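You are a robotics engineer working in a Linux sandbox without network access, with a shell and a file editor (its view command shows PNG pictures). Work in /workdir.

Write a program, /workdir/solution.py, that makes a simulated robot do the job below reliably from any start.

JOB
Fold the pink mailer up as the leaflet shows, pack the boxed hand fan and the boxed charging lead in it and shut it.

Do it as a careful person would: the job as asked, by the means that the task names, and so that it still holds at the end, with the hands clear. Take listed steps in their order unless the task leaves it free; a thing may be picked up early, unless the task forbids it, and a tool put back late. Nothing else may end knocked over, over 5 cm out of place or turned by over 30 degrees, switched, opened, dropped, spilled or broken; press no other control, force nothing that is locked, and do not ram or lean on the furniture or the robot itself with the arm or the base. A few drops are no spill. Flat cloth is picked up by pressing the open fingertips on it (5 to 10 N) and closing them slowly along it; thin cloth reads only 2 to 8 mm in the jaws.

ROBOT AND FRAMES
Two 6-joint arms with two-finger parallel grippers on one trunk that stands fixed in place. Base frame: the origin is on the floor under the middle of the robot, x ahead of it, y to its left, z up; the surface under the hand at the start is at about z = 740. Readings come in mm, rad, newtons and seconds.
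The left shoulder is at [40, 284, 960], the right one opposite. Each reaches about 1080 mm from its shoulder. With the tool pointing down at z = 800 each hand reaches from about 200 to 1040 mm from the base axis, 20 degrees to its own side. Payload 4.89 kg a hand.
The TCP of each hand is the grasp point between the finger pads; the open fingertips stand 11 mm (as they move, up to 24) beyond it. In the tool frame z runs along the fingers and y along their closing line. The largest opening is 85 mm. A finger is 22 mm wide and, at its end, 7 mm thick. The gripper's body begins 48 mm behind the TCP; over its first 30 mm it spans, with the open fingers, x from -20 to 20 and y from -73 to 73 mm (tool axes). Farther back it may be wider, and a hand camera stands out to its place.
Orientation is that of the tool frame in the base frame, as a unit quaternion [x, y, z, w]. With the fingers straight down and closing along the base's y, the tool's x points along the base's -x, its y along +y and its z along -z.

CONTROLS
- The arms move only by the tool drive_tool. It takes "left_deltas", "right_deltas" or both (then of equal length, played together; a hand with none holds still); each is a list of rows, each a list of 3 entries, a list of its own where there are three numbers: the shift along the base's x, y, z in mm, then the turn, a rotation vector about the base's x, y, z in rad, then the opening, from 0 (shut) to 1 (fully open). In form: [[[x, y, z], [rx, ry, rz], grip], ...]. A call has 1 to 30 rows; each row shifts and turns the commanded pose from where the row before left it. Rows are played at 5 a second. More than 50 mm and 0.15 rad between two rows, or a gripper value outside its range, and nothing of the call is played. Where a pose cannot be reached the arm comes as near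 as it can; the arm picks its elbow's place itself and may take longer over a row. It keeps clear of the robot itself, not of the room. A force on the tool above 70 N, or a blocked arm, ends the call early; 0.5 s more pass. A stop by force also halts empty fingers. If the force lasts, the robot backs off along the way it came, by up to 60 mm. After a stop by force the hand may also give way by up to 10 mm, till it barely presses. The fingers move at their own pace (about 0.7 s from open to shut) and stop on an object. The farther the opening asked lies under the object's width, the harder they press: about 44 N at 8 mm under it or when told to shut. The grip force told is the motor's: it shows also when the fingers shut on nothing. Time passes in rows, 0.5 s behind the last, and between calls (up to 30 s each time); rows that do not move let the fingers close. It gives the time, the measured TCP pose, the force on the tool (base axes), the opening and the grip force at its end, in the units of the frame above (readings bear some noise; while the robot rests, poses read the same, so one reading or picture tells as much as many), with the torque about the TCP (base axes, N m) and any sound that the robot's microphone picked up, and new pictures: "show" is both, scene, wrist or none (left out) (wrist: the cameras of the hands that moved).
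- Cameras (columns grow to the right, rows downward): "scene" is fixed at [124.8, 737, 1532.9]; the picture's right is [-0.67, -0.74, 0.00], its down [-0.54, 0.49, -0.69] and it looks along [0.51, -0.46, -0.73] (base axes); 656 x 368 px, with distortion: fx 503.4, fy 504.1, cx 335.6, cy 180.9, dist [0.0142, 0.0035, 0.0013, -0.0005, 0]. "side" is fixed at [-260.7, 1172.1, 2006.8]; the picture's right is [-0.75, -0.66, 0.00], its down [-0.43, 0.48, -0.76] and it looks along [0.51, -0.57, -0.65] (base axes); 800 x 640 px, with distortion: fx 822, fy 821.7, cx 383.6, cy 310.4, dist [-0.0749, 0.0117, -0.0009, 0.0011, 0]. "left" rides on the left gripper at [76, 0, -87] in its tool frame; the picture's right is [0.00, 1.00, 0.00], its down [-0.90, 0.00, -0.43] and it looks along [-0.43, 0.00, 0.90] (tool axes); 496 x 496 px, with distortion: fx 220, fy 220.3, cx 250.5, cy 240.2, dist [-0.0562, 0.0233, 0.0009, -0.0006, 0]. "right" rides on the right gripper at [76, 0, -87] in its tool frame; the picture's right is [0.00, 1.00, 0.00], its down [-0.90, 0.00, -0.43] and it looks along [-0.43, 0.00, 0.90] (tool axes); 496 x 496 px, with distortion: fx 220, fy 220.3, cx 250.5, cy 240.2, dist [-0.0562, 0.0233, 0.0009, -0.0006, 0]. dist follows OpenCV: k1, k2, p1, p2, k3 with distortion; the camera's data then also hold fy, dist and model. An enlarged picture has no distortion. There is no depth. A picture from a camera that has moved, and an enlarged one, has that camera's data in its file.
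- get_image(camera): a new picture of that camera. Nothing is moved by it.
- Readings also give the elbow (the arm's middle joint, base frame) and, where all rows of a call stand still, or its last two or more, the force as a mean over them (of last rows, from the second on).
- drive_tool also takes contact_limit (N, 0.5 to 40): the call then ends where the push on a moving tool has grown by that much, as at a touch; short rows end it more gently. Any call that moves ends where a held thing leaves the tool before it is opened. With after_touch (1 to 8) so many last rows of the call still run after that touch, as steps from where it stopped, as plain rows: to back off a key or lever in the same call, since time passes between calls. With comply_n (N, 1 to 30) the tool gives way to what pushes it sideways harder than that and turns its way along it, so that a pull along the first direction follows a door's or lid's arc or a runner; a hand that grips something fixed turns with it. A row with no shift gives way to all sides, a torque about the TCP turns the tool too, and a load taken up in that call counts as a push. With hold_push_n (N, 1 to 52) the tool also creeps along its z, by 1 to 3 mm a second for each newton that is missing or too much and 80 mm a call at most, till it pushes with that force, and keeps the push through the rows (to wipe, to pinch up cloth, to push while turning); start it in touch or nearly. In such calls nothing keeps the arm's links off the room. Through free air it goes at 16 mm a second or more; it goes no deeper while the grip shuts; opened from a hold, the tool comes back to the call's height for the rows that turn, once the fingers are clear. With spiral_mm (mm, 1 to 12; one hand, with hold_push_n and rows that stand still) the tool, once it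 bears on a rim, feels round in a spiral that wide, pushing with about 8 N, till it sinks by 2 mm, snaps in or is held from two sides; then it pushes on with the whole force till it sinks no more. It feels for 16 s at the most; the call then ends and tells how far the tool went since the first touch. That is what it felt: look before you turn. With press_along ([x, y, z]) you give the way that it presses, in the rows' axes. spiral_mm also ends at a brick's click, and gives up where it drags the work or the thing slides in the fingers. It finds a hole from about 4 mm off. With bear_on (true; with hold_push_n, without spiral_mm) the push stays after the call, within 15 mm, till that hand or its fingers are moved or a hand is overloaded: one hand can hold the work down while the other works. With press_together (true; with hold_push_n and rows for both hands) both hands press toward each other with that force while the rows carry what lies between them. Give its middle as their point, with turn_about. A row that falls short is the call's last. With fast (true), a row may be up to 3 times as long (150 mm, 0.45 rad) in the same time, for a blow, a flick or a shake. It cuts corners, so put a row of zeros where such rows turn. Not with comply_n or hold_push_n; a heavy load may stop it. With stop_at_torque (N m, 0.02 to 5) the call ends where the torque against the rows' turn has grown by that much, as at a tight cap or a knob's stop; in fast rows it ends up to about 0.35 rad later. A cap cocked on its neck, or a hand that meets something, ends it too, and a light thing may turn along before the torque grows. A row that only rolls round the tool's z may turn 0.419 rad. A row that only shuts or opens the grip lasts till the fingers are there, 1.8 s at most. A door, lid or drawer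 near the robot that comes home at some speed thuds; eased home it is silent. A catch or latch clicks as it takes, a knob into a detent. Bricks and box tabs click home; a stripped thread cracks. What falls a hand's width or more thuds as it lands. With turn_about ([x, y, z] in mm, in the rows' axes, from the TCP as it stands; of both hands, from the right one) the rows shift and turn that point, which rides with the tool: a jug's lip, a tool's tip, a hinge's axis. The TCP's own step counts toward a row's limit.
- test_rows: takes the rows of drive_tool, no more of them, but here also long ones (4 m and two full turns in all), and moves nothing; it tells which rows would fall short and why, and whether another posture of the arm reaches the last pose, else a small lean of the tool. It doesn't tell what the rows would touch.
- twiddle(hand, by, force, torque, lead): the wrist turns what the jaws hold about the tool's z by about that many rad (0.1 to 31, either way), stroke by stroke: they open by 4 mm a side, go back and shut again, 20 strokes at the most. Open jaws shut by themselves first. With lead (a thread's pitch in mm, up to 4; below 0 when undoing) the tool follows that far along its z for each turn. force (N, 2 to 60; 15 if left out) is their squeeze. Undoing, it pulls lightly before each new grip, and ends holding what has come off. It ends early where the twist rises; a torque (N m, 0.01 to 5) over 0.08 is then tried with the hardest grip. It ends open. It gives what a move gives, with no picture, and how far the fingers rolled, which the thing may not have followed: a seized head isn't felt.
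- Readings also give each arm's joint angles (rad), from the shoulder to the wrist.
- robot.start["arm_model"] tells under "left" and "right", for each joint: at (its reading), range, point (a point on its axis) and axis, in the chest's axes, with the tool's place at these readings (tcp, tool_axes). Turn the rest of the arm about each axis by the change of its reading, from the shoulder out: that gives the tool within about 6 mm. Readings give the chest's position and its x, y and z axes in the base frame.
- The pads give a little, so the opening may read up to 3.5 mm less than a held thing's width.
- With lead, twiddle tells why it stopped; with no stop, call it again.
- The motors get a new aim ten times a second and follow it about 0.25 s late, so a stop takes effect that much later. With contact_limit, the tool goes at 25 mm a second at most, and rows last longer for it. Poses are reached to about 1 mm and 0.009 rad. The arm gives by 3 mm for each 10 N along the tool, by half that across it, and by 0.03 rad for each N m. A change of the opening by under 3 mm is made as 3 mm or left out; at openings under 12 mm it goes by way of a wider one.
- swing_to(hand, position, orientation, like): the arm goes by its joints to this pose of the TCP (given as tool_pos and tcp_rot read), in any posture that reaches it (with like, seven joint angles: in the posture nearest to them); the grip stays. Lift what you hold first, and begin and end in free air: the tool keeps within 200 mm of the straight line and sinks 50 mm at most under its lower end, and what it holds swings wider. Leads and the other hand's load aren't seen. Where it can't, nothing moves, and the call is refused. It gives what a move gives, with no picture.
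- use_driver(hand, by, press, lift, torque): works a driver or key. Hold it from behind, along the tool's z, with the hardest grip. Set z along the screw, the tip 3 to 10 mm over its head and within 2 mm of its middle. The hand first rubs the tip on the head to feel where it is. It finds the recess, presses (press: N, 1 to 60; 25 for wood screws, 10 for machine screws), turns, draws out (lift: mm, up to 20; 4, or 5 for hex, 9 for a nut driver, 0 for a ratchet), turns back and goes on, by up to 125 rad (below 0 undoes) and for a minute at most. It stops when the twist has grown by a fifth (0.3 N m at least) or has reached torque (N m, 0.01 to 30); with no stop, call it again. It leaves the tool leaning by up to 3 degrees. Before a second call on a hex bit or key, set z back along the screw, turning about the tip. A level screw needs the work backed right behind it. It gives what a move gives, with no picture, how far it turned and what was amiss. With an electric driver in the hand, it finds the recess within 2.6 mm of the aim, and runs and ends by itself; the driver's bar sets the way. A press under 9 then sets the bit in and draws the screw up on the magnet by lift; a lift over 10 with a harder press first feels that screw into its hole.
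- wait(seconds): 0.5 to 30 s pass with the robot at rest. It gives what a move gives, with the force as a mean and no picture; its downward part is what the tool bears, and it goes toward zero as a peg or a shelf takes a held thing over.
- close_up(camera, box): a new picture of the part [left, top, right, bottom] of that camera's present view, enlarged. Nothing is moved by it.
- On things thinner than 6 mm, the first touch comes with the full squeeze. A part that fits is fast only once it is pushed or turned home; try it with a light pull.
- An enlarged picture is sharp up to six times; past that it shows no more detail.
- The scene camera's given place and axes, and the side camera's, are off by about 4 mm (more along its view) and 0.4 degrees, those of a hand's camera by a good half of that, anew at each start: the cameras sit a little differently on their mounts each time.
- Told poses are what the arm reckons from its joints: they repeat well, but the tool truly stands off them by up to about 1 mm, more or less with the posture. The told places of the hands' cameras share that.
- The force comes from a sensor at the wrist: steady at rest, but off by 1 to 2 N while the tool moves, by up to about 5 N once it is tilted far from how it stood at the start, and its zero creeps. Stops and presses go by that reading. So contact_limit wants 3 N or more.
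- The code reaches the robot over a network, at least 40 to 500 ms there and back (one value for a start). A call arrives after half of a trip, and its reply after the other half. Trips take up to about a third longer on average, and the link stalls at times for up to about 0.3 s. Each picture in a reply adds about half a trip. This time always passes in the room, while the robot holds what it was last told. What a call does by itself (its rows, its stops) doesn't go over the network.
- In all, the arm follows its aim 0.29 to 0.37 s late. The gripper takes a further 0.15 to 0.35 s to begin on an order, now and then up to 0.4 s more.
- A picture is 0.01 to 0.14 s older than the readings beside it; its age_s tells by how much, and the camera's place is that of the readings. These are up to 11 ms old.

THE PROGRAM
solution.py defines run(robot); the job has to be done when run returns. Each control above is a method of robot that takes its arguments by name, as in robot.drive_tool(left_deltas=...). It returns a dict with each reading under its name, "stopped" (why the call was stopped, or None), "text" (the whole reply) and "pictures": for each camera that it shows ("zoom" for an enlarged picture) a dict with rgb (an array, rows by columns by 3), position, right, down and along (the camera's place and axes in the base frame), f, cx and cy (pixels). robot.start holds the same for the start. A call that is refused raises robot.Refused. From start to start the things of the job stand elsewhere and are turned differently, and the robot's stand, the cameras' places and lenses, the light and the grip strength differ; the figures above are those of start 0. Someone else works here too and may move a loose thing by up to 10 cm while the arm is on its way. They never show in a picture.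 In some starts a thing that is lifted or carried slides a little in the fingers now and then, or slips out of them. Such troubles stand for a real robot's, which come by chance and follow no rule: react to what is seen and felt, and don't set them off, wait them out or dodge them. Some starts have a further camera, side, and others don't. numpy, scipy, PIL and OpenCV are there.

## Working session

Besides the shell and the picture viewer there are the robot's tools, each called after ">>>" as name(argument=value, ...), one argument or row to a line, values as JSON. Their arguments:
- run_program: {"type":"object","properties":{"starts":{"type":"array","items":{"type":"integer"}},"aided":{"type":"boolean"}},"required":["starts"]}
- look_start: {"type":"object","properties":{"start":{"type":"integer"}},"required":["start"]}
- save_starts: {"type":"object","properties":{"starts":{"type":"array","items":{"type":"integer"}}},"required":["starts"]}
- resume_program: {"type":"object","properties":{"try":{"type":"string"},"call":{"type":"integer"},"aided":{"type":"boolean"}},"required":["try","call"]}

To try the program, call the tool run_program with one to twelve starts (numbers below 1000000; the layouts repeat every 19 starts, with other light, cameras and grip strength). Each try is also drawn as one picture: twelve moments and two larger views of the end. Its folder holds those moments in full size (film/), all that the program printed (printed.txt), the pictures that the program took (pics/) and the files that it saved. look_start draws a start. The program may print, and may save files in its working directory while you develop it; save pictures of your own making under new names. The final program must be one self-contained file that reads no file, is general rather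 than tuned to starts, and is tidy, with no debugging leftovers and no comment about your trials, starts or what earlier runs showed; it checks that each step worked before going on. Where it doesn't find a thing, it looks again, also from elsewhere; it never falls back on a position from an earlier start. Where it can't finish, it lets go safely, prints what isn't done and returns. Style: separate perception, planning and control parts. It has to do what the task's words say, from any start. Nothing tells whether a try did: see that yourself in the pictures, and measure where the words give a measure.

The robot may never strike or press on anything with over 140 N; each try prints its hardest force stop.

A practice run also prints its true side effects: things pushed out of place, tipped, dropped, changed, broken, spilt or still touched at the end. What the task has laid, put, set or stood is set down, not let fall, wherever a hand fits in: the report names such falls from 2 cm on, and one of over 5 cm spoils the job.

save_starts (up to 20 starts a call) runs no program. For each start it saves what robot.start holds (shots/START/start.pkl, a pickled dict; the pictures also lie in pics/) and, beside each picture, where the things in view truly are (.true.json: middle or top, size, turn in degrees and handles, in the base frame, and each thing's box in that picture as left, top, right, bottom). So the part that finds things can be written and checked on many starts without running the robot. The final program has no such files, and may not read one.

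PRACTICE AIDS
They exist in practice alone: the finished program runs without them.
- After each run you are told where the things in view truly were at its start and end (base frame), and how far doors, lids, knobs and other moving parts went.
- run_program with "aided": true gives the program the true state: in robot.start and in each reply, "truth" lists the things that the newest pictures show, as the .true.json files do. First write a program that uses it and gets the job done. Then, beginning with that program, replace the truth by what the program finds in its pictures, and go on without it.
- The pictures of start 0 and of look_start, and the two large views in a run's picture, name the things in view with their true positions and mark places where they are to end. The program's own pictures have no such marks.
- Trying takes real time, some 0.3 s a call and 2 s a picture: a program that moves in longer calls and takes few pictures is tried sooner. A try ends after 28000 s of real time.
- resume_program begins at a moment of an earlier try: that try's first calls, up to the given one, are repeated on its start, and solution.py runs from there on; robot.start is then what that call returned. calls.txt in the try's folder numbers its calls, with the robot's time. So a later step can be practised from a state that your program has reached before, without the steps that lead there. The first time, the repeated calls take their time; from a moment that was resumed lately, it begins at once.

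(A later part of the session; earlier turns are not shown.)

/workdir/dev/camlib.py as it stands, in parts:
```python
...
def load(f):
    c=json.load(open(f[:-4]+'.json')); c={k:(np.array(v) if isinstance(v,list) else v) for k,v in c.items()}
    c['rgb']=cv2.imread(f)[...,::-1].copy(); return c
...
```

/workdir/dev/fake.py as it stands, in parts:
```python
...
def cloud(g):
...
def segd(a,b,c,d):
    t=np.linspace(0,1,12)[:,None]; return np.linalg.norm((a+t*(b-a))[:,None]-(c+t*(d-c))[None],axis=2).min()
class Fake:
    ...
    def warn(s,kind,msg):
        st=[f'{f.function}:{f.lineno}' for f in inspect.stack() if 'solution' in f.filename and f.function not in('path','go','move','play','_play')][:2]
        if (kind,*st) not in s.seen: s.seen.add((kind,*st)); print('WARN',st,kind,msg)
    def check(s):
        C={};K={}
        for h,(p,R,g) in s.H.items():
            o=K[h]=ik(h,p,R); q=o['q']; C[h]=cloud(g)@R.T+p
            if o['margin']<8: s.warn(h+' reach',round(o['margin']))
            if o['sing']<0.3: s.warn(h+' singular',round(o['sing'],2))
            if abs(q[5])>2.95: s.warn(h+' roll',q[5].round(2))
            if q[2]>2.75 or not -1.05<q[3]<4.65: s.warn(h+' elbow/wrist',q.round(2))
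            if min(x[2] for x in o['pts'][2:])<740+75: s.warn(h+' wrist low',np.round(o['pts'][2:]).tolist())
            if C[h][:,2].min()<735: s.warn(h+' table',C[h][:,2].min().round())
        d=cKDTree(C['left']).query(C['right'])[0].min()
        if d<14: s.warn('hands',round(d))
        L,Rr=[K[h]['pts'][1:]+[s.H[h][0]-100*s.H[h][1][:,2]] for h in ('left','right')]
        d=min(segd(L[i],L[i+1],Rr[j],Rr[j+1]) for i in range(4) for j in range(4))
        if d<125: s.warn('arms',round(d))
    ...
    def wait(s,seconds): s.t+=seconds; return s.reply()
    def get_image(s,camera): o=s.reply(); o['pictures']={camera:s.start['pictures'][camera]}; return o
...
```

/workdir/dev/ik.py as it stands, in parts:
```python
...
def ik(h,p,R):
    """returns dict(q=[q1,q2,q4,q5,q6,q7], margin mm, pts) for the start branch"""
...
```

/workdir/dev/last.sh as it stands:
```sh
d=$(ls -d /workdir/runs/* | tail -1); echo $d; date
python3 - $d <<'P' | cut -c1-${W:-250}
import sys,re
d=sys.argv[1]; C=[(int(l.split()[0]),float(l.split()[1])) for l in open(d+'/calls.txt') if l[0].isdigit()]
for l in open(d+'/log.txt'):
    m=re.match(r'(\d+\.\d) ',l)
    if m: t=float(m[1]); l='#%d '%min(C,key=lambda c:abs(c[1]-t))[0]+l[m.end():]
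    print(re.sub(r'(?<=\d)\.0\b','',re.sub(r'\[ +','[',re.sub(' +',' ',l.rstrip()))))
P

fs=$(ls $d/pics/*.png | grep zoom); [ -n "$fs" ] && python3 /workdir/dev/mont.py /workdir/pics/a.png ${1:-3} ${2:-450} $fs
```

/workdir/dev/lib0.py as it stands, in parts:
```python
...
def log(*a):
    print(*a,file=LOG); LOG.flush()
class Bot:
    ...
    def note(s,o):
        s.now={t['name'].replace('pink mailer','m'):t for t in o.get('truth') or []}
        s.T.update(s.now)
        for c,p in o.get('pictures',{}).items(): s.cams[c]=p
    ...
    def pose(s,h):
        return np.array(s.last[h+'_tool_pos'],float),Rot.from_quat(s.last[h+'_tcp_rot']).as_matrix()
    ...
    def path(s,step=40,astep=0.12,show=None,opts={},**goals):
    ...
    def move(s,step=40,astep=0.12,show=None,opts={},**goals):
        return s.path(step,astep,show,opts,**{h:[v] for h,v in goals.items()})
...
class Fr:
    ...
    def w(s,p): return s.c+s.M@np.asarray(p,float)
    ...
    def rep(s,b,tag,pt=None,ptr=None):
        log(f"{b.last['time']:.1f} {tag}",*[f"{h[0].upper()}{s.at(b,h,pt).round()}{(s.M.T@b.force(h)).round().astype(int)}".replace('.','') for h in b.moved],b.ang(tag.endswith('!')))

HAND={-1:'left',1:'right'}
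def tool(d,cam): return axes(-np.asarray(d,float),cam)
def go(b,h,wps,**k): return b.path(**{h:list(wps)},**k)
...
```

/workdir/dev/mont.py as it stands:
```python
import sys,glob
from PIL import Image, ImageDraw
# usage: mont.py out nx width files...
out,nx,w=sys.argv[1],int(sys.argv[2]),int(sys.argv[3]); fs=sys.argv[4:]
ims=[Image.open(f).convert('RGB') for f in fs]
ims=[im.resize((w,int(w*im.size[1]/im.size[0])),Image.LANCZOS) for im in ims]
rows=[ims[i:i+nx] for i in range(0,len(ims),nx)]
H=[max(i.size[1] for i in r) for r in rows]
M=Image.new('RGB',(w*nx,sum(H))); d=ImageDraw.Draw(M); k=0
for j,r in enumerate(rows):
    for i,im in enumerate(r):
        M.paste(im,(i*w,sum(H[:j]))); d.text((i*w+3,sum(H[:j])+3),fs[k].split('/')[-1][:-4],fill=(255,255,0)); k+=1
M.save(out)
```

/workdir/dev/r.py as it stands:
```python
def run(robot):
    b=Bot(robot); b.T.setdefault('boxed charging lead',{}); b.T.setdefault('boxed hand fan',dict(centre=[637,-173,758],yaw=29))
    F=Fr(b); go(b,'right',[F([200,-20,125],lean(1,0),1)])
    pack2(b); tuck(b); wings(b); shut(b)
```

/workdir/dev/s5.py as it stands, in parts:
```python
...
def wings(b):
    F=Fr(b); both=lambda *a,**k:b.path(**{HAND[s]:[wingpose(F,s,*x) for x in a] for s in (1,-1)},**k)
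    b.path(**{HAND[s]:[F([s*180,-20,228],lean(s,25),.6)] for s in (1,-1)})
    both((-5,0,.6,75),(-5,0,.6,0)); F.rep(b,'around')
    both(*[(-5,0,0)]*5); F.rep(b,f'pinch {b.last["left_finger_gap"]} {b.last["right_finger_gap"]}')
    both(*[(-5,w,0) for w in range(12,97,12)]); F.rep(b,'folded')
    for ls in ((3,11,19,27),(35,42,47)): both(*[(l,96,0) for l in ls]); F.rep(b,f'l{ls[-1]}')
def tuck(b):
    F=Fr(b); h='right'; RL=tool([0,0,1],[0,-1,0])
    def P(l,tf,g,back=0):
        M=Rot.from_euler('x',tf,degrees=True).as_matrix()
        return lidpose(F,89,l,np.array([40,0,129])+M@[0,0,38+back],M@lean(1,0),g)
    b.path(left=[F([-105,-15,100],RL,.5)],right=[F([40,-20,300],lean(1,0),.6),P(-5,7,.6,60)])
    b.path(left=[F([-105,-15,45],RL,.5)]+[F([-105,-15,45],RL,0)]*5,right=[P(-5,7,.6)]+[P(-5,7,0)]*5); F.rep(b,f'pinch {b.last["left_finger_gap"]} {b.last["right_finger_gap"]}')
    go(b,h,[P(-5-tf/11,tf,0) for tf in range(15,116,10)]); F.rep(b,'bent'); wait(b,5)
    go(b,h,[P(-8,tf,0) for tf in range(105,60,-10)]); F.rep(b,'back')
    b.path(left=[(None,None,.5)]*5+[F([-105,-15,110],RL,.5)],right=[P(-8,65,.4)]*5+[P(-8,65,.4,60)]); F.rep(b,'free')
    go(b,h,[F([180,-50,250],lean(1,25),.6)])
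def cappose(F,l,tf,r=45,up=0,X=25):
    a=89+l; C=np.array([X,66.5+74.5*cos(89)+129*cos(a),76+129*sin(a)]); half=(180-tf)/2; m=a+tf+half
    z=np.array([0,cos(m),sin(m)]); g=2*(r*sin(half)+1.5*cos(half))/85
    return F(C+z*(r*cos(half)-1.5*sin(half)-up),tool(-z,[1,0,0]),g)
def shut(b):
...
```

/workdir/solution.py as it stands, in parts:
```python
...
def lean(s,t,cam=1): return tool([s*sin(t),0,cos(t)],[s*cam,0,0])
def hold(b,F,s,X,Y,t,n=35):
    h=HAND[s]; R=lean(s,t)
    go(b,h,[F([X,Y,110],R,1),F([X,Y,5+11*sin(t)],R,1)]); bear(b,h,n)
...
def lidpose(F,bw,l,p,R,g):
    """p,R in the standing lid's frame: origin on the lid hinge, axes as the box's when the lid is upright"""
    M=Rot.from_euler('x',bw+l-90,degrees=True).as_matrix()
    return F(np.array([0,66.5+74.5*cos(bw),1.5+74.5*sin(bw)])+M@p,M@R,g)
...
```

```bash
cd /workdir/dev; python3 - <<'P'
s=open('s5.py').read()
a=s.index('def tuck(b):'); e=s.index('def cappose')
s=s[:a]+'''def tuck(b):
    F=Fr(b); h='right'; RL=tool([0,0,1],[0,-1,0])
    def P(l,tf,g,back=0):
        M=Rot.from_euler('x',tf,degrees=True).as_matrix()
        return lidpose(F,89,l,np.array([40,0,129])+M@[0,0,38+back],M@lean(1,0),g)
    b.path(left=[F([-105,-15,100],RL,.5)],right=[F([200,-30,150],lean(1,0),.6)])
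    b.path(left=[F([-105,-15,45],RL,.5)]+[F([-105,-15,45],RL,0)]*5)
    F.c[:2]=[640,80]; go(b,'left',[F([-105,-15,45],RL,0)],step=15); F=Fr(b); F.rep(b,'moved')
    go(b,h,[F([40,-20,300],lean(1,0),.6),P(-5,7,.6,60),P(-5,7,.6)]+[P(-5,7,0)]*5); F.rep(b,f'pinch {b.last["left_finger_gap"]} {b.last["right_finger_gap"]}')
    go(b,h,[P(-5-tf/5.5,tf,0) for tf in range(15,116,10)]); F.rep(b,'bent'); wait(b,5)
    go(b,h,[P(-8-(tf-65)/3,tf,0) for tf in range(105,60,-10)]); F.rep(b,'back')
    b.path(left=[(None,None,.5)]*5+[F([-105,-15,110],RL,.5)],right=[P(-8,65,.4)]*5+[P(-8,65,.4,60)]); F.rep(b,'free')
    go(b,h,[F([180,-50,250],lean(1,25),.6)])
'''+s[e:]
open('s5.py','w').write(s)
P
cat lib0.py s[1-9].py r.py > ../solution.py; python3 fake.py 5 640 80 -90
```

```text
dry run ok: t 109 calls 42
```

>>> resume_program(
  try="038_start5",
  call=161,
  aided=true,
)

```text
start 5: the program crashed; ended at 416 s after 15 calls; force stops 0; side effects: mailer front is still touched; mailer flap is still touched; mailer right side is still touched; mailer right roll is still touched; mailer left side is still touched; mailer left inner is still touched; picture: runs/039_start5/film.png
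truly, at the start (base frame, mm): pink mailer middle [672.0, 166.0, 741.0], turned -92.0 degrees; boxed hand fan middle [630.0, -183.0, 758.0], turned 29.0 degrees; pink mailer inside top [676.0, 166.0, 743.0], turned -92.0 degrees; boxed charging lead middle [839.0, -143.0, 749.0], turned -35.0 degrees; pink mailer left front ear middle [574.0, 305.0, 741.0], turned to -0.0 degrees (shut 90.0, open 0.0); pink mailer left outer wall middle [677.0, 312.0, 741.0], turned to -0.0 degrees (shut 90.0, open 0.0); pink mailer left wall top middle [678.0, 353.0, 741.0], turned to 0.0 degrees (shut 90.0, open 0.0); pink mailer left inner wall middle [680.0, 393.0, 741.0], turned to 0.0 degrees (shut 90.0, open 0.0); electric cross screwdriver middle [663.0, -521.0, 899.0], turned 0.0 degrees; pink mailer right inner wall middle [664.0, -61.0, 741.0], turned to 0.0 degrees (shut 90.0, open 0.0); cross screwdriver middle [748.0, -521.0, 841.0], turned 0.0 degrees; pink mailer right wall top middle [665.0, -21.0, 741.0], turned to 0.0 degrees (shut 90.0, open 0.0); pink mailer front wall middle [568.0, 170.0, 741.0], turned to 0.0 degrees (shut 90.0, open 0.0); way bar (green end pushed in: it drives in; red: o middle [663.0, -526.0, 848.0], slid to 5.0 (shut -5.0, open 5.0); pink mailer left back ear middle [779.0, 298.0, 741.0], turned to 0.0 degrees (shut 90.0, open 0.0); pink mailer right outer wall middle [667.0, 20.0, 741.0], turned to -0.0 degrees (shut 90.0, open 0.0)
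truly, at the end (base frame, mm): pink mailer middle [643.0, 83.0, 742.0], turned -90.0 degrees; boxed hand fan middle [624.0, 85.0, 761.0], turned 90.0 degrees; pink mailer inside top [647.0, 83.0, 743.0], turned -90.0 degrees; boxed charging lead middle [675.0, 83.0, 752.0], turned -89.0 degrees; pink mailer left wall top middle [642.0, 187.0, 817.0], turned to 89.3 degrees (shut 90.0, open 0.0); pink mailer left inner wall middle [642.0, 184.0, 780.0], turned to 91.0 degrees (shut 90.0, open 0.0); pink mailer left outer wall middle [642.0, 191.0, 780.0], turned to 90.1 degrees (shut 90.0, open 0.0); pink mailer left front ear middle [606.0, 187.0, 779.0], turned to 89.7 degrees (shut 90.0, open 0.0); pink mailer tuck flap middle [730.0, 82.0, 938.0], turned to 110.6 degrees (shut 90.0, open 0.0); pink mailer lid middle [739.0, 83.0, 877.0], turned to -18.4 degrees (shut 90.0, open 0.0); pink mailer right lid wing middle [740.0, -43.0, 877.0], turned to 0.3 degrees (shut 90.0, open 0.0); pink mailer front wall middle [577.0, 82.0, 779.0], turned to 90.0 degrees (shut 90.0, open 0.0); pink mailer left lid wing middle [739.0, 208.0, 878.0], turned to 0.0 degrees (shut 90.0, open 0.0); pink mailer back wall middle [712.0, 83.0, 779.0], turned to 86.1 degrees (shut 90.0, open 0.0); pink mailer right wall top middle [644.0, -22.0, 817.0], turned to 86.8 degrees (shut 90.0, open 0.0); pink mailer right back ear middle [683.0, -22.0, 780.0], turned to 90.9 degrees (shut 90.0, open 0.0)
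truly, parts that move: pink mailer left front ear turns from 90 (shut) to 0 (open) degrees: -0 at the start, -0 to 89.7 on the way, 89.7 at the end; pink mailer left outer wall turns from 90 (shut) to 0 (open) degrees: -0 at the start, -0 to 90.1 on the way, 90.1 at the end; pink mailer left wall top turns from 90 (shut) to 0 (open) degrees: 0 at the start, 0 to 89.5 on the way, 89.3 at the end; pink mailer left inner wall turns from 90 (shut) to 0 (open) degrees: 0 at the start, 0 to 91 on the way, 91 at the end; pink mailer right inner wall turns from 90 (shut) to 0 (open) degrees: 0 at the start, 0 to 92.6 on the way, 92.6 at the end; pink mailer right wall top turns from 90 (shut) to 0 (open) degrees: 0 at the start, 0 to 86.9 on the way, 86.8 at the end; pink mailer front wall turns from 90 (shut) to 0 (open) degrees: 0 at the start, 0 to 90 on the way, 90 at the end; way bar (green end pushed in: it drives in; red: o slides from -5 (shut) to 5 (open) mm: 5 at the start, 5 to 5 on the way, 5 at the end
Traceback (most recent call last):
  File "solution.py", line 291, in run
    pack2(b); tuck(b); wings(b); shut(b)
              ~~~~^^^
  File "solution.py", line 265, in tuck
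    go(b,h,[P(-5-tf/5.5,tf,0) for tf in range(15,116,10)]); F.rep(b,'bent'); wait(b,5)
    ~~^^^^^^^^^^^^^^^^^^^^^^^^^^^^^^^^^^^^^^^^^^^^^^^^^^^^
  File "solution.py", line 90, in go
    def go(b,h,wps,**k): return b.path(**{h:list(wps)},**k)
                                ~~~~~~^^^^^^^^^^^^^^^^^^^^^
  File "solution.py", line 60, in path
    if any('out of reach' in k or 'leant' in k for k in ex) or 'blocked' in st or 'passed its limit' in st: raise RuntimeError('fault')
                                                                                                            ^^^^^^^^^^^^^^^^^^^^^^^^^^^
RuntimeError: fault
```

```bash
cd /workdir; bash dev/last.sh
```

```text
/workdir/runs/039_start5
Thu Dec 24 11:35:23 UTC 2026
gap 49.2 36.7
load [-0.85, -0.35, -1.83] [0.01, -0.12, -0.02] 49.2 [637, -172, 765] 0
load [-0.43, -0.29, -1.82] [0.06, -0.07, -0.02] 49.2 [637, -172, 798] 0
load [-0.49, -0.41, -2.02] [0.06, -0.02, -0.02] 49.2 [637, -172, 878] 0
#168 fan over R[-1 -17 44][0 0 -1] BW=89 FW=89 LFE=90 LIW=90 LOW=90 LWT=89 L=-6 RBE=90 RFE=90 RIW=93 ROW=90 RWT=87 TF=7 m[628. 192. 741. -90. 0.]
#169 fan in R[-1 -17 26][0 0 -1]
#170 let go R[-1 -17 30][0 0 0]
#171 out! R[-1 -15 102][0 0 0] BW=89 FW=89 LFE=90 LIW=90 LOW=90 LWT=89 L=-6 RBE=90 RFE=90 RIW=93 ROW=90 RWT=87 TF=7 m[628. 192. 741. -90. 0.]
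{'name': 'boxed charging lead', 'centre': [660, 192, 752], 'size': [85, 45, 18], 'yaw': -90, 'tilt': 0, 'foot_top_z': [743, 761]}
{'name': 'boxed hand fan', 'centre': [608, 194, 761], 'size': [165, 50, 36], 'yaw': 90, 'tilt': 0, 'foot_top_z': [743, 779]}
#174 moved L[-105 -16 45][-1 0 0] m[640. 80. 741. -90. 0.]
#175 pinch 9.6 2.6 R[39 81 243][1 -1 1]
 ! {'the right forearm leant on something, up to 55 N': ''}ls: cannot access '/workdir/runs/039_start5/pics/*.png': No such file or directory
```

```bash
cd /workdir; ls runs/039_start5/film; python3 -c "
from PIL import Image
im=Image.open('runs/039_start5/film.png'); print(im.size)"
```

```text
00_327s.png
01_327s.png
02_346s.png
03_346s.png
04_364s.png
05_364s.png
06_384s.png
07_384s.png
08_405s.png
09_405s.png
10_416s.png
11_416s.png
(1280, 1000)
```

View /workdir/runs/039_start5/film.png

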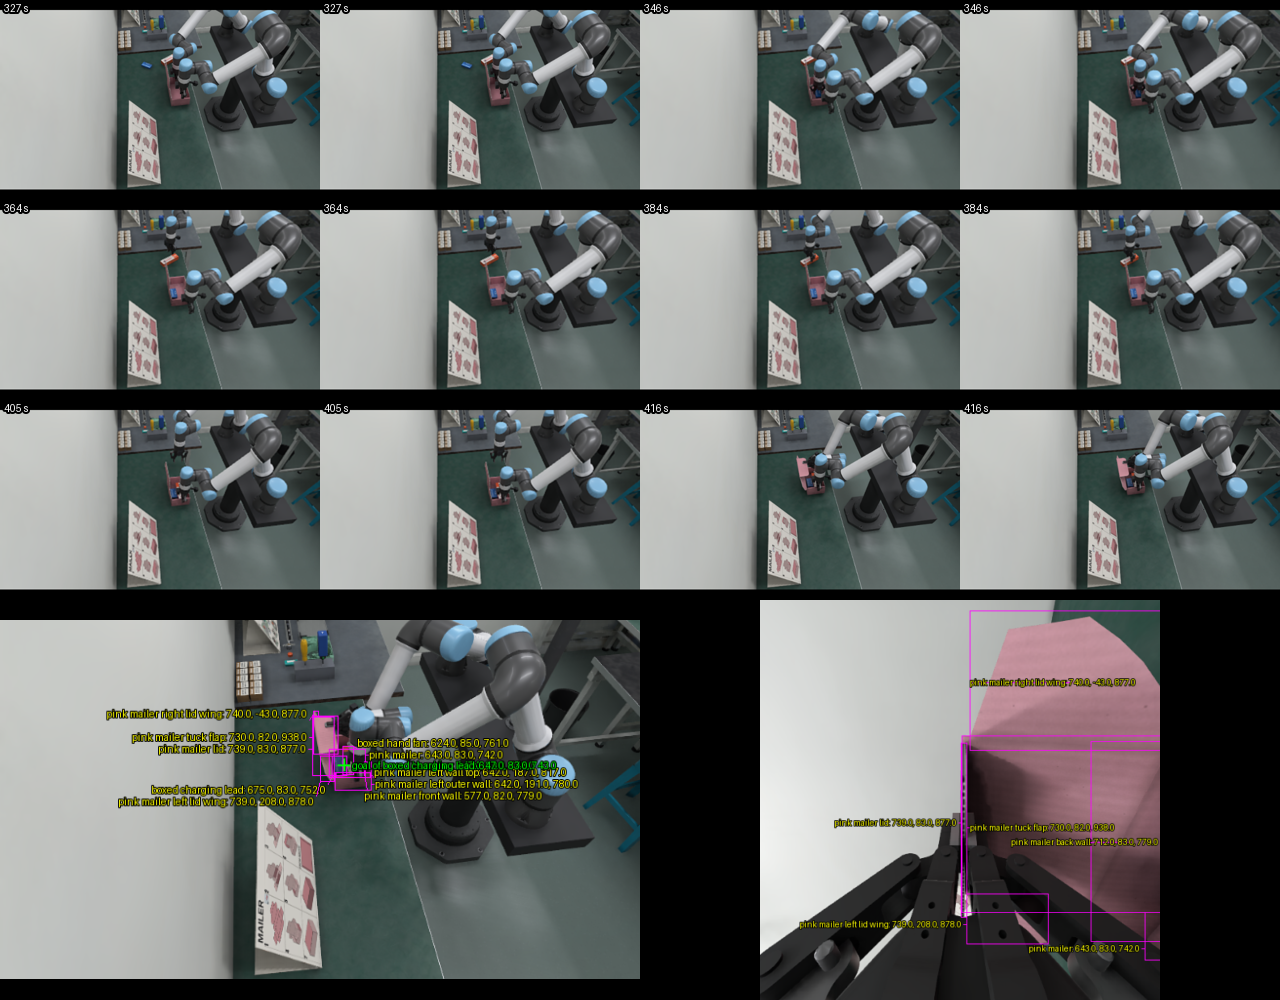

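```bash
cd /workdir/dev; python3 - <<'P'
s=open('fake.py').read()
s=s.replace("""            if C[h][:,2].min()<735""","""            E,W1=o['pts'][1:3]; d=segd(E,W1,o['pts'][4],p-100*R[:,2]); t=np.linspace(0,1,30)[:,None]; d2=np.linalg.norm((E+t*(W1-E))[:,None]-C[h][None],axis=2).min()
            if d<100 or d2<58: s.warn(h+' self',(round(d),round(d2)))
            if C[h][:,2].min()<735""")
open('fake.py','w').write(s)
P
python3 fake.py 5 640 80 -90; sed -i 's/M@\[0,0,38+back\],M@lean(1,0),g)/M@[back*sin(30),0,38+back*cos(30)],M@lean(1,30),g)/; s/F(\[40,-20,300\],lean(1,0),.6)/F([70,-20,300],lean(1,30),.6)/' s5.py
cat > r.py <<'P'
def run(robot):
    b=Bot(robot)
    tuck(b); wings(b); shut(b)
P
cat lib0.py s[1-9].py r.py > ../solution.py; echo; python3 fake.py 5 640 80 -90
```

```text
dry run ok: t 109 calls 42

dry run ok: t 86 calls 32
```

```bash
cd /workdir/dev; python3 - <<'P'
import sys,os; sys.path.insert(0,'/workdir'); sys.path.insert(0,'/workdir/dev'); os.chdir('/tmp')
from fake import *
from solution import *
class B: T={'m':dict(centre=[640,80,741],yaw=-90)}
F=Fr(B)
def P(l,tf,g,t):
    M=Rot.from_euler('x',tf,degrees=True).as_matrix()
    return lidpose(F,89,l,np.array([40,0,129])+M@[0,0,38],M@lean(1,t),g)
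pl,Rl,_=F([-105,-15,45],tool([0,0,1],[0,-1,0]),0); ol=ik('left',pl,Rl); print(np.round(ol['pts']),pl); CL=cloud(0)@Rl.T+pl
for t in (0,30):
  for tf in (85,115):
    p,R,g=P(-5-tf/5.5,tf,0,t); o=ik('right',p,R); print(t,tf,np.round(o['pts']).tolist(),p,o['q'])
    E,W1=o['pts'][1:3]; tt=np.linspace(0,1,30)[:,None]; C=cloud(0)@R.T+p
    print(segd(E,W1,o['pts'][4],p-100*R[:,2]),np.linalg.norm((E+tt*(W1-E))[:,None]-C[None],axis=2).min(),np.linalg.norm((E+tt*(W1-E))[:,None]-CL[None],axis=2).min(), [np.linalg.norm(x-CL,axis=1).min().round() for x in o['pts']])
P
```

```text
[[  60.  420.  960.]
 [ 274.  383. 1325.]
 [ 548.  327. 1051.]
 [ 526.  202. 1051.]
 [ 625.  185. 1051.]] [625.  185.  809.2]
0 85 [[60.0, -420.0, 960.0], [297.0, -254.0, 1271.0], [513.0, -94.0, 986.0], [440.0, 10.0, 986.0], [483.0, 40.0, 1072.0]] [699.3  40.  963.8] [0.6 0.7 1.6 3.4 2.1 1.3]
147.87864993625539 88.09431735128192 262.8770076206725 [np.float64(755.0), np.float64(574.0), np.float64(263.0), np.float64(194.0), np.float64(178.0)]
0 115 [[60.0, -420.0, 960.0], [360.0, -200.0, 1166.0], [534.0, -65.0, 841.0], [459.0, 38.0, 841.0], [462.0, 40.0, 941.0]] [704.   40.  933.1] [0.6 1.1 1.5 4.1 2.2 1.5]
135.5306631295883 91.0246305705582 206.07166351400465 [np.float64(755.0), np.float64(458.0), np.float64(206.0), np.float64(160.0), np.float64(148.0)]
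30 85 [[60.0, -420.0, 960.0], [317.0, -317.0, 1283.0], [525.0, -226.0, 964.0], [478.0, -108.0, 964.0], [515.0, -93.0, 1056.0]] [702.2  27.9 962.3] [0.4 0.7 1.8 3.7 1.4 1.4]
154.42848822827753 139.44750603587335 371.1486099115552 [np.float64(755.0), np.float64(616.0), np.float64(371.0), np.float64(282.0), np.float64(266.0)]
30 115 [[60.0, -420.0, 960.0], [388.0, -284.0, 1193.0], [544.0, -212.0, 840.0], [495.0, -94.0, 840.0], [498.0, -93.0, 940.0]] [707.2  27.9 933. ] [0.4 1.  1.7 4.2 1.4 1.6]
137.4600680409728 128.6654707725556 343.4877701275525 [np.float64(755.0), np.float64(521.0), np.float64(343.0), np.float64(249.0), np.float64(254.0)]
```

>>> resume_program(
  try="039_start5",
  call=171,
  aided=true,
)

```text
start 5: the program ran to its end; ended at 494 s after 33 calls; force stops 0; side effects: none; picture: runs/040_start5/film.png
truly, at the start (base frame, mm): pink mailer middle [672.0, 166.0, 741.0], turned -92.0 degrees; boxed hand fan middle [630.0, -183.0, 758.0], turned 29.0 degrees; pink mailer inside top [676.0, 166.0, 743.0], turned -92.0 degrees; boxed charging lead middle [839.0, -143.0, 749.0], turned -35.0 degrees; pink mailer left front ear middle [574.0, 305.0, 741.0], turned to -0.0 degrees (shut 90.0, open 0.0); pink mailer left outer wall middle [677.0, 312.0, 741.0], turned to -0.0 degrees (shut 90.0, open 0.0); pink mailer left wall top middle [678.0, 353.0, 741.0], turned to 0.0 degrees (shut 90.0, open 0.0); pink mailer left inner wall middle [680.0, 393.0, 741.0], turned to 0.0 degrees (shut 90.0, open 0.0); electric cross screwdriver middle [663.0, -521.0, 899.0], turned 0.0 degrees; pink mailer right inner wall middle [664.0, -61.0, 741.0], turned to 0.0 degrees (shut 90.0, open 0.0); cross screwdriver middle [748.0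, -521.0, 841.0], turned 0.0 degrees; pink mailer right wall top middle [665.0, -21.0, 741.0], turned to 0.0 degrees (shut 90.0, open 0.0); pink mailer front wall middle [568.0, 170.0, 741.0], turned to 0.0 degrees (shut 90.0, open 0.0); way bar (green end pushed in: it drives in; red: o middle [663.0, -526.0, 848.0], slid to 5.0 (shut -5.0, open 5.0); pink mailer left back ear middle [779.0, 298.0, 741.0], turned to 0.0 degrees (shut 90.0, open 0.0); pink mailer right outer wall middle [667.0, 20.0, 741.0], turned to -0.0 degrees (shut 90.0, open 0.0)
truly, at the end (base frame, mm): pink mailer middle [640.0, 80.0, 741.0], turned -90.0 degrees; boxed hand fan middle [616.0, 82.0, 761.0], turned 90.0 degrees; boxed charging lead middle [670.0, 81.0, 752.0], turned -90.0 degrees; pink mailer lid middle [640.0, 80.0, 815.0], turned to 90.4 degrees (shut 90.0, open 0.0); pink mailer tuck flap middle [576.0, 80.0, 779.0], turned to 89.3 degrees (shut 90.0, open 0.0); pink mailer front wall middle [573.0, 80.0, 779.0], turned to 89.3 degrees (shut 90.0, open 0.0); pink mailer right wall top middle [640.0, -25.0, 817.0], turned to 86.6 degrees (shut 90.0, open 0.0); pink mailer left wall top middle [640.0, 185.0, 817.0], turned to 88.2 degrees (shut 90.0, open 0.0); pink mailer left front ear middle [603.0, 185.0, 778.0], turned to 89.6 degrees (shut 90.0, open 0.0); pink mailer right lid wing middle [641.0, -17.0, 786.0], turned to 89.2 degrees (shut 90.0, open 0.0); pink mailer right front ear middle [603.0, -25.0, 778.0], turned to 89.6 degrees (shut 90.0, open 0.0); pink mailer right inner wall middle [640.0, -21.0, 780.0], turned to 92.9 degrees (shut 90.0, open 0.0); pink mailer right outer wall middle [640.0, -29.0, 779.0], turned to 89.7 degrees (shut 90.0, open 0.0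); pink mailer left outer wall middle [640.0, 189.0, 779.0], turned to 89.6 degrees (shut 90.0, open 0.0); pink mailer left lid wing middle [640.0, 177.0, 786.0], turned to 89.2 degrees (shut 90.0, open 0.0); pink mailer left inner wall middle [640.0, 181.0, 780.0], turned to 91.2 degrees (shut 90.0, open 0.0)
truly, parts that move: pink mailer left front ear turns from 90 (shut) to 0 (open) degrees: -0 at the start, -0 to 89.6 on the way, 89.6 at the end; pink mailer left outer wall turns from 90 (shut) to 0 (open) degrees: -0 at the start, -0 to 89.8 on the way, 89.6 at the end; pink mailer left wall top turns from 90 (shut) to 0 (open) degrees: 0 at the start, 0 to 89.5 on the way, 88.2 at the end; pink mailer left inner wall turns from 90 (shut) to 0 (open) degrees: 0 at the start, 0 to 91.2 on the way, 91.2 at the end; pink mailer right inner wall turns from 90 (shut) to 0 (open) degrees: 0 at the start, 0 to 92.9 on the way, 92.9 at the end; pink mailer right wall top turns from 90 (shut) to 0 (open) degrees: 0 at the start, 0 to 86.9 on the way, 86.6 at the end; pink mailer front wall turns from 90 (shut) to 0 (open) degrees: 0 at the start, 0 to 89.5 on the way, 89.3 at the end; way bar (green end pushed in: it drives in; red: o slides from -5 (shut) to 5 (open) mm: 5 at the start, 5 to 5 on the way, 5 at the end
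```

```bash
cd /workdir; bash dev/last.sh
```

```text
/workdir/runs/040_start5
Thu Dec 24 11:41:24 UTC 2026
#174 moved L[-105 -15 45][-1 -1 0] BW=89 FW=89 LBE=90 LFE=90 LIW=91 LOW=90 LWT=90 L=-6 RIW=93 ROW=90 RWT=87 m[640. 80. 742. -90. 0.]
#175 pinch 9.6 2.6 R[40 80 242][0 0 0] TF=7
#176 bent R[40 88 196][-1 -2 6] BW=87 L=-21 TF=113
#178 back R[40 56 225][2 0 3] BW=89 L=-8 TF=65
#179 free L[-105 -15 109][0 0 -1] R[70 13 253][0 -1 -1]
#182 around R[146 76 161][1 0 1] L[-146 76 161][0 0 0]
#183 pinch 2.6 3.3 R[147 75 160][1 1 0] L[-147 76 161][1 -1 -1] L=-6
#184 folded R[92 27 166][3 0 0] L[-92 26 167][-3 -1 -2] LLW=96
#185 l27 R[92 -16 131][2 -1 0] L[-92 -15 132][-5 -1 -3] L=25 m[642. 80. 742. -90. 0.]
#186 l47 R[91 -30 99][2 -1 1] L[-92 -29 100][-5 -1 -6] L=45
#187 right off R[89 -95 122][0 -1 -1] TF=63
#188 cap R[25 -31 144][0 0 1]
#189 left off L[-178 -96 153][-3 -4 -8] BW=91 LLW=88 L=43 TF=66 m[640. 80. 741. -90. 0.]
#192 cap(48, 90) R[25 -27 133][0 -1 2] L=45 TF=92
#193 cap(50, 110) R[25 -22 126][1 -2 3] L=47 TF=111
#194 cap(60, 110) R[25 -29 109][0 -2 2] L=56
#195 cap(66, 108) R[25 -33 99][0 -1 3] L=63
#197 press(72, 15) R[25 -54 96][1 1 3] L=67 RLW=89 TF=104
#198 press(86, 5) R[25 -61 82][1 -1 3] L=83 TF=96
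#199 press(91, 5) R[25 -61 74][1 -1 4] L=88 TF=91
#200 press(93, 5) R[25 -61 72][1 -1 4] L=90 TF=90
#202 done! R[25 -61 170][0 0 -1] BW=91 FW=89 LBE=90 LFE=90 LIW=91 LLW=89 LOW=90 LWT=88 L=90 RIW=93 RLW=89 ROW=90 RWT=87 TF=89 m[640. 80. 741. -90. 0.]
#203 later R[25 -61 169][0 0 -1]
```

View /workdir/pics/a.png

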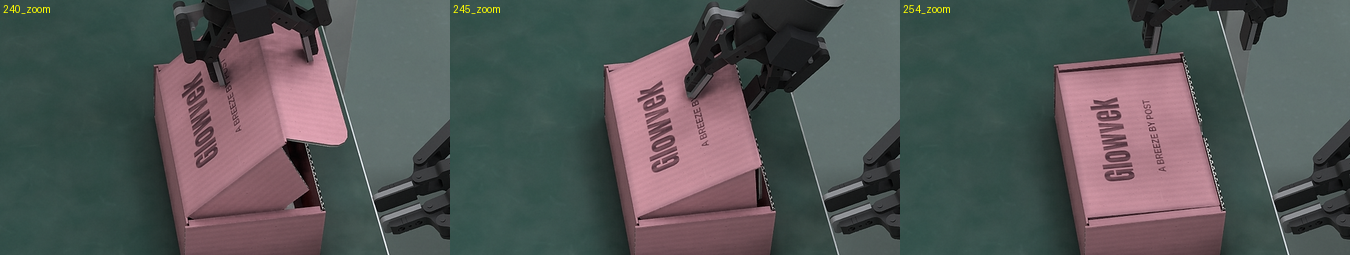

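```bash
cd /workdir; cp solution.py dev/chain_ok.py; ls shots/5 shots/5/pics; python3 - <<'P'
import json,glob,pickle
for n in range(19):
    T={}
    for f in glob.glob(f'shots/{n}/pics/*.true.json'):
        for t in json.load(open(f))['things']: T[t['name']]=t
    s=pickle.load(open(f'shots/{n}/start.pkl','rb'))
    g=lambda k:(*map(int,T[k]['centre'][:2]),int(T[k]['yaw'])) if k in T else None
    print(n,g('pink mailer'),g('boxed hand fan'),g('boxed charging lead'),[int(x) for x in s['left_tool_pos']],[int(x) for x in s['right_tool_pos']],list(s['pictures']))
print(s.keys()); print({k:v for k,v in s['pictures']['left'].items() if k!='rgb'})
print([k for k in T if 'mailer' not in k])
P
python3 -c "
from PIL import Image; import glob
for f in glob.glob('/workdir/runs/040_start5/pics/*.png'): print(f,Image.open(f).size)"
```

```text
shots/5:
pics
start.pkl

shots/5/pics:
000_left.json
000_left.png
000_left.true.json
000_right.json
000_right.png
000_right.true.json
000_scene.json
000_scene.png
000_scene.true.json
000_side.json
000_side.png
000_side.true.json
0 (576, 111, -114) (637, -236, 93) (762, -194, 73) [517, 216, 1058] [645, -334, 1021] ['scene', 'right', 'left', 'side']
1 (645, 202, -60) (742, -208, -117) (616, -165, 165) [609, 362, 1040] [740, -318, 974] ['scene', 'right', 'left', 'side']
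2 (579, 151, -102) (646, -226, -38) (872, -91, 144) [483, 284, 1069] [640, -243, 1011] ['scene', 'right', 'left', 'side']
3 (589, 142, -85) (652, -192, 171) (903, -57, 30) [621, 264, 998] [654, -252, 972] ['scene', 'right', 'left', 'side']
4 (674, 67, -86) (914, -215, -177) (673, -284, 114) [662, 249, 1006] [517, -214, 988] ['scene', 'right', 'left', 'side']
5 (672, 166, -92) (630, -183, 29) (839, -143, -35) [597, 334, 1040] [692, -224, 1011] ['scene', 'right', 'left', 'side']
6 (668, 113, -103) (913, -216, 176) (750, -193, -147) [573, 202, 1026] [595, -238, 982] ['scene', 'right', 'left', 'side']
7 (697, 121, -81) (688, -216, -26) (835, -182, -83) [614, 286, 1028] [586, -230, 1030] ['scene', 'right', 'left', 'side']
8 (661, 166, -92) (614, -175, -153) (856, -171, -97) [620, 305, 1073] [623, -254, 1058] ['scene', 'right', 'left', 'side']
9 (631, 104, -91) (778, -234, -87) (874, -177, -83) [576, 254, 1021] [622, -252, 1027] ['scene', 'right', 'left', 'side']
10 (670, 133, -98) (713, -230, -113) (909, -132, -103) [530, 182, 1051] [519, -211, 1032] ['scene', 'right', 'left', 'side']
11 (691, 200, -64) (625, -52, -40) (784, -134, -145) [675, 335, 1027] [542, -139, 1056] ['scene', 'right', 'left', 'side']
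12 (603, 268, -104) (526, -90, 26) (756, -99, -48) [546, 311, 1057] [549, -110, 1003] ['scene', 'right', 'left', 'side']
13 (641, 87, -121) (547, -326, -161) (715, -255, 81) [678, 251, 1063] [550, -249, 1071] ['scene', 'right', 'left', 'side']
14 (570, 144, -73) (519, -158, 141) (648, -187, -92) [623, 311, 1077] [682, -292, 1032] ['scene', 'right', 'left', 'side']
15 (622, 173, -105) (669, -186, -85) (872, -131, -150) [725, 334, 975] [618, -207, 1055] ['scene', 'right', 'left', 'side']
16 (636, 176, -86) (628, -204, -26) (858, -189, 147) [597, 231, 982] [662, -310, 1033] ['scene', 'right', 'left', 'side']
17 (629, 231, -106) (586, -157, 72) (897, -72, 80) [520, 331, 991] [603, -216, 1055] ['scene', 'right', 'left', 'side']
18 (630, 38, -103) (583, -269, 167) (867, -297, 126) [552, 98, 1045] [684, -429, 1077] ['scene', 'right', 'left', 'side']
dict_keys(['stopped', 'text', 'time', 'left_tool_pos', 'left_tcp_rot', 'left_wrist_force', 'left_moment', 'left_finger_gap', 'left_gripper_force', 'left_joint angles', 'left_elbow', 'right_tool_pos', 'right_tcp_rot', 'right_wrist_force', 'right_moment', 'right_finger_gap', 'right_gripper_force', 'right_joint angles', 'right_elbow', 'chest position', 'chest axes', 'pictures', 'arm_model'])
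{'position': array([ 477.3,   98.6, 1133.5]), 'right': array([-3.8e-03,  1.0e+00, -1.0e-04]), 'down': array([0.9028, 0.0035, 0.43  ]), 'along': array([ 0.43  ,  0.0016, -0.9028]), 'f': 220.0, 'cx': 250.5, 'cy': 240.2, 'fy': 220.3, 'dist': array([-0.0562,  0.0233,  0.0009, -0.0006,  0.    ]), 'model': 'radial', 'age_s': 0.023}
['boxed hand fan', 'boxed charging lead', 'electric cross screwdriver', 'cross screwdriver', 'way bar (green end pushed in: it drives in; red: o', 'electric cross screwdriver shaft']
/workdir/runs/040_start5/pics/240_zoom.png (656, 373)
/workdir/runs/040_start5/pics/239_scene.png (656, 368)
/workdir/runs/040_start5/pics/254_zoom.png (656, 373)
/workdir/runs/040_start5/pics/245_zoom.png (656, 373)
```

```bash
cd /workdir/dev; cat > r.py <<'P'
REC=[]
def shot(b,tag,cams=('left','right')):
    for c in cams:
        o=b.r.get_image(camera=c); b.note(o)
        REC.append(dict(tag=tag,cam=c,pic=o['pictures'][c],truth=dict(b.T),now=list(b.now),rd={k:v for k,v in o.items() if k.startswith(('left_','right_'))}))
    pickle.dump(REC,open('rec.pkl','wb'))
    log(tag,[(k[:7],b.T[k]['centre'][:2],b.T[k]['yaw']) for k in ('m','boxed hand fan','boxed charging lead') if k in b.T])
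def run(robot):
    b=Bot(robot); R=tool([0,0,1],[-1,0,0])
    b.move(left=([680,300,1120],R,1),right=([680,-120,1120],R,1)); shot(b,'A'); F=Fr(b)
    b.move(**{HAND[s]:F([s*130,60,190],lean(s,0),1) for s in (1,-1)}); shot(b,'B'); F=Fr(b)
    b.move(left=F([-130,-105,150],lean(-1,0),1),right=F([50,75,110],lean(1,25),1))
    F=Fr(b); hold(b,F,1,50,75,25,12); shot(b,'C',('right',)); F=Fr(b); F.rep(b,'hold!')
    G=Fr(b); G.c[:2]=[615,F.c[1]+30]; G.M=Rot.from_euler('z',-90,degrees=True).as_matrix()
    p,R=b.pose('right'); go(b,'right',[(G.w(F.M.T@(p-F.c)),G.M@F.M.T@R,1)],step=8,astep=0.04,opts=dict(hold_push_n=12,bear_on=True,press_along=[0,0,-1])); log('goal',G.c); G.rep(b,'dragged!')
P
cat lib0.py s[1-9].py r.py > ../solution.py; for n in 0 1 11 12 13 18; do python3 fake.py $n; done
```

```text
dry run ok: t 14 calls 11
dry run ok: t 15 calls 11
WARN ['run:298'] right reach 4
WARN ['run:299'] right reach -13
WARN ['hold:102', 'run:300'] right reach -5
WARN ['bear:97', 'hold:102'] right reach 3
dry run ok: t 14 calls 11
dry run ok: t 13 calls 11
dry run ok: t 15 calls 11
dry run ok: t 13 calls 11
```

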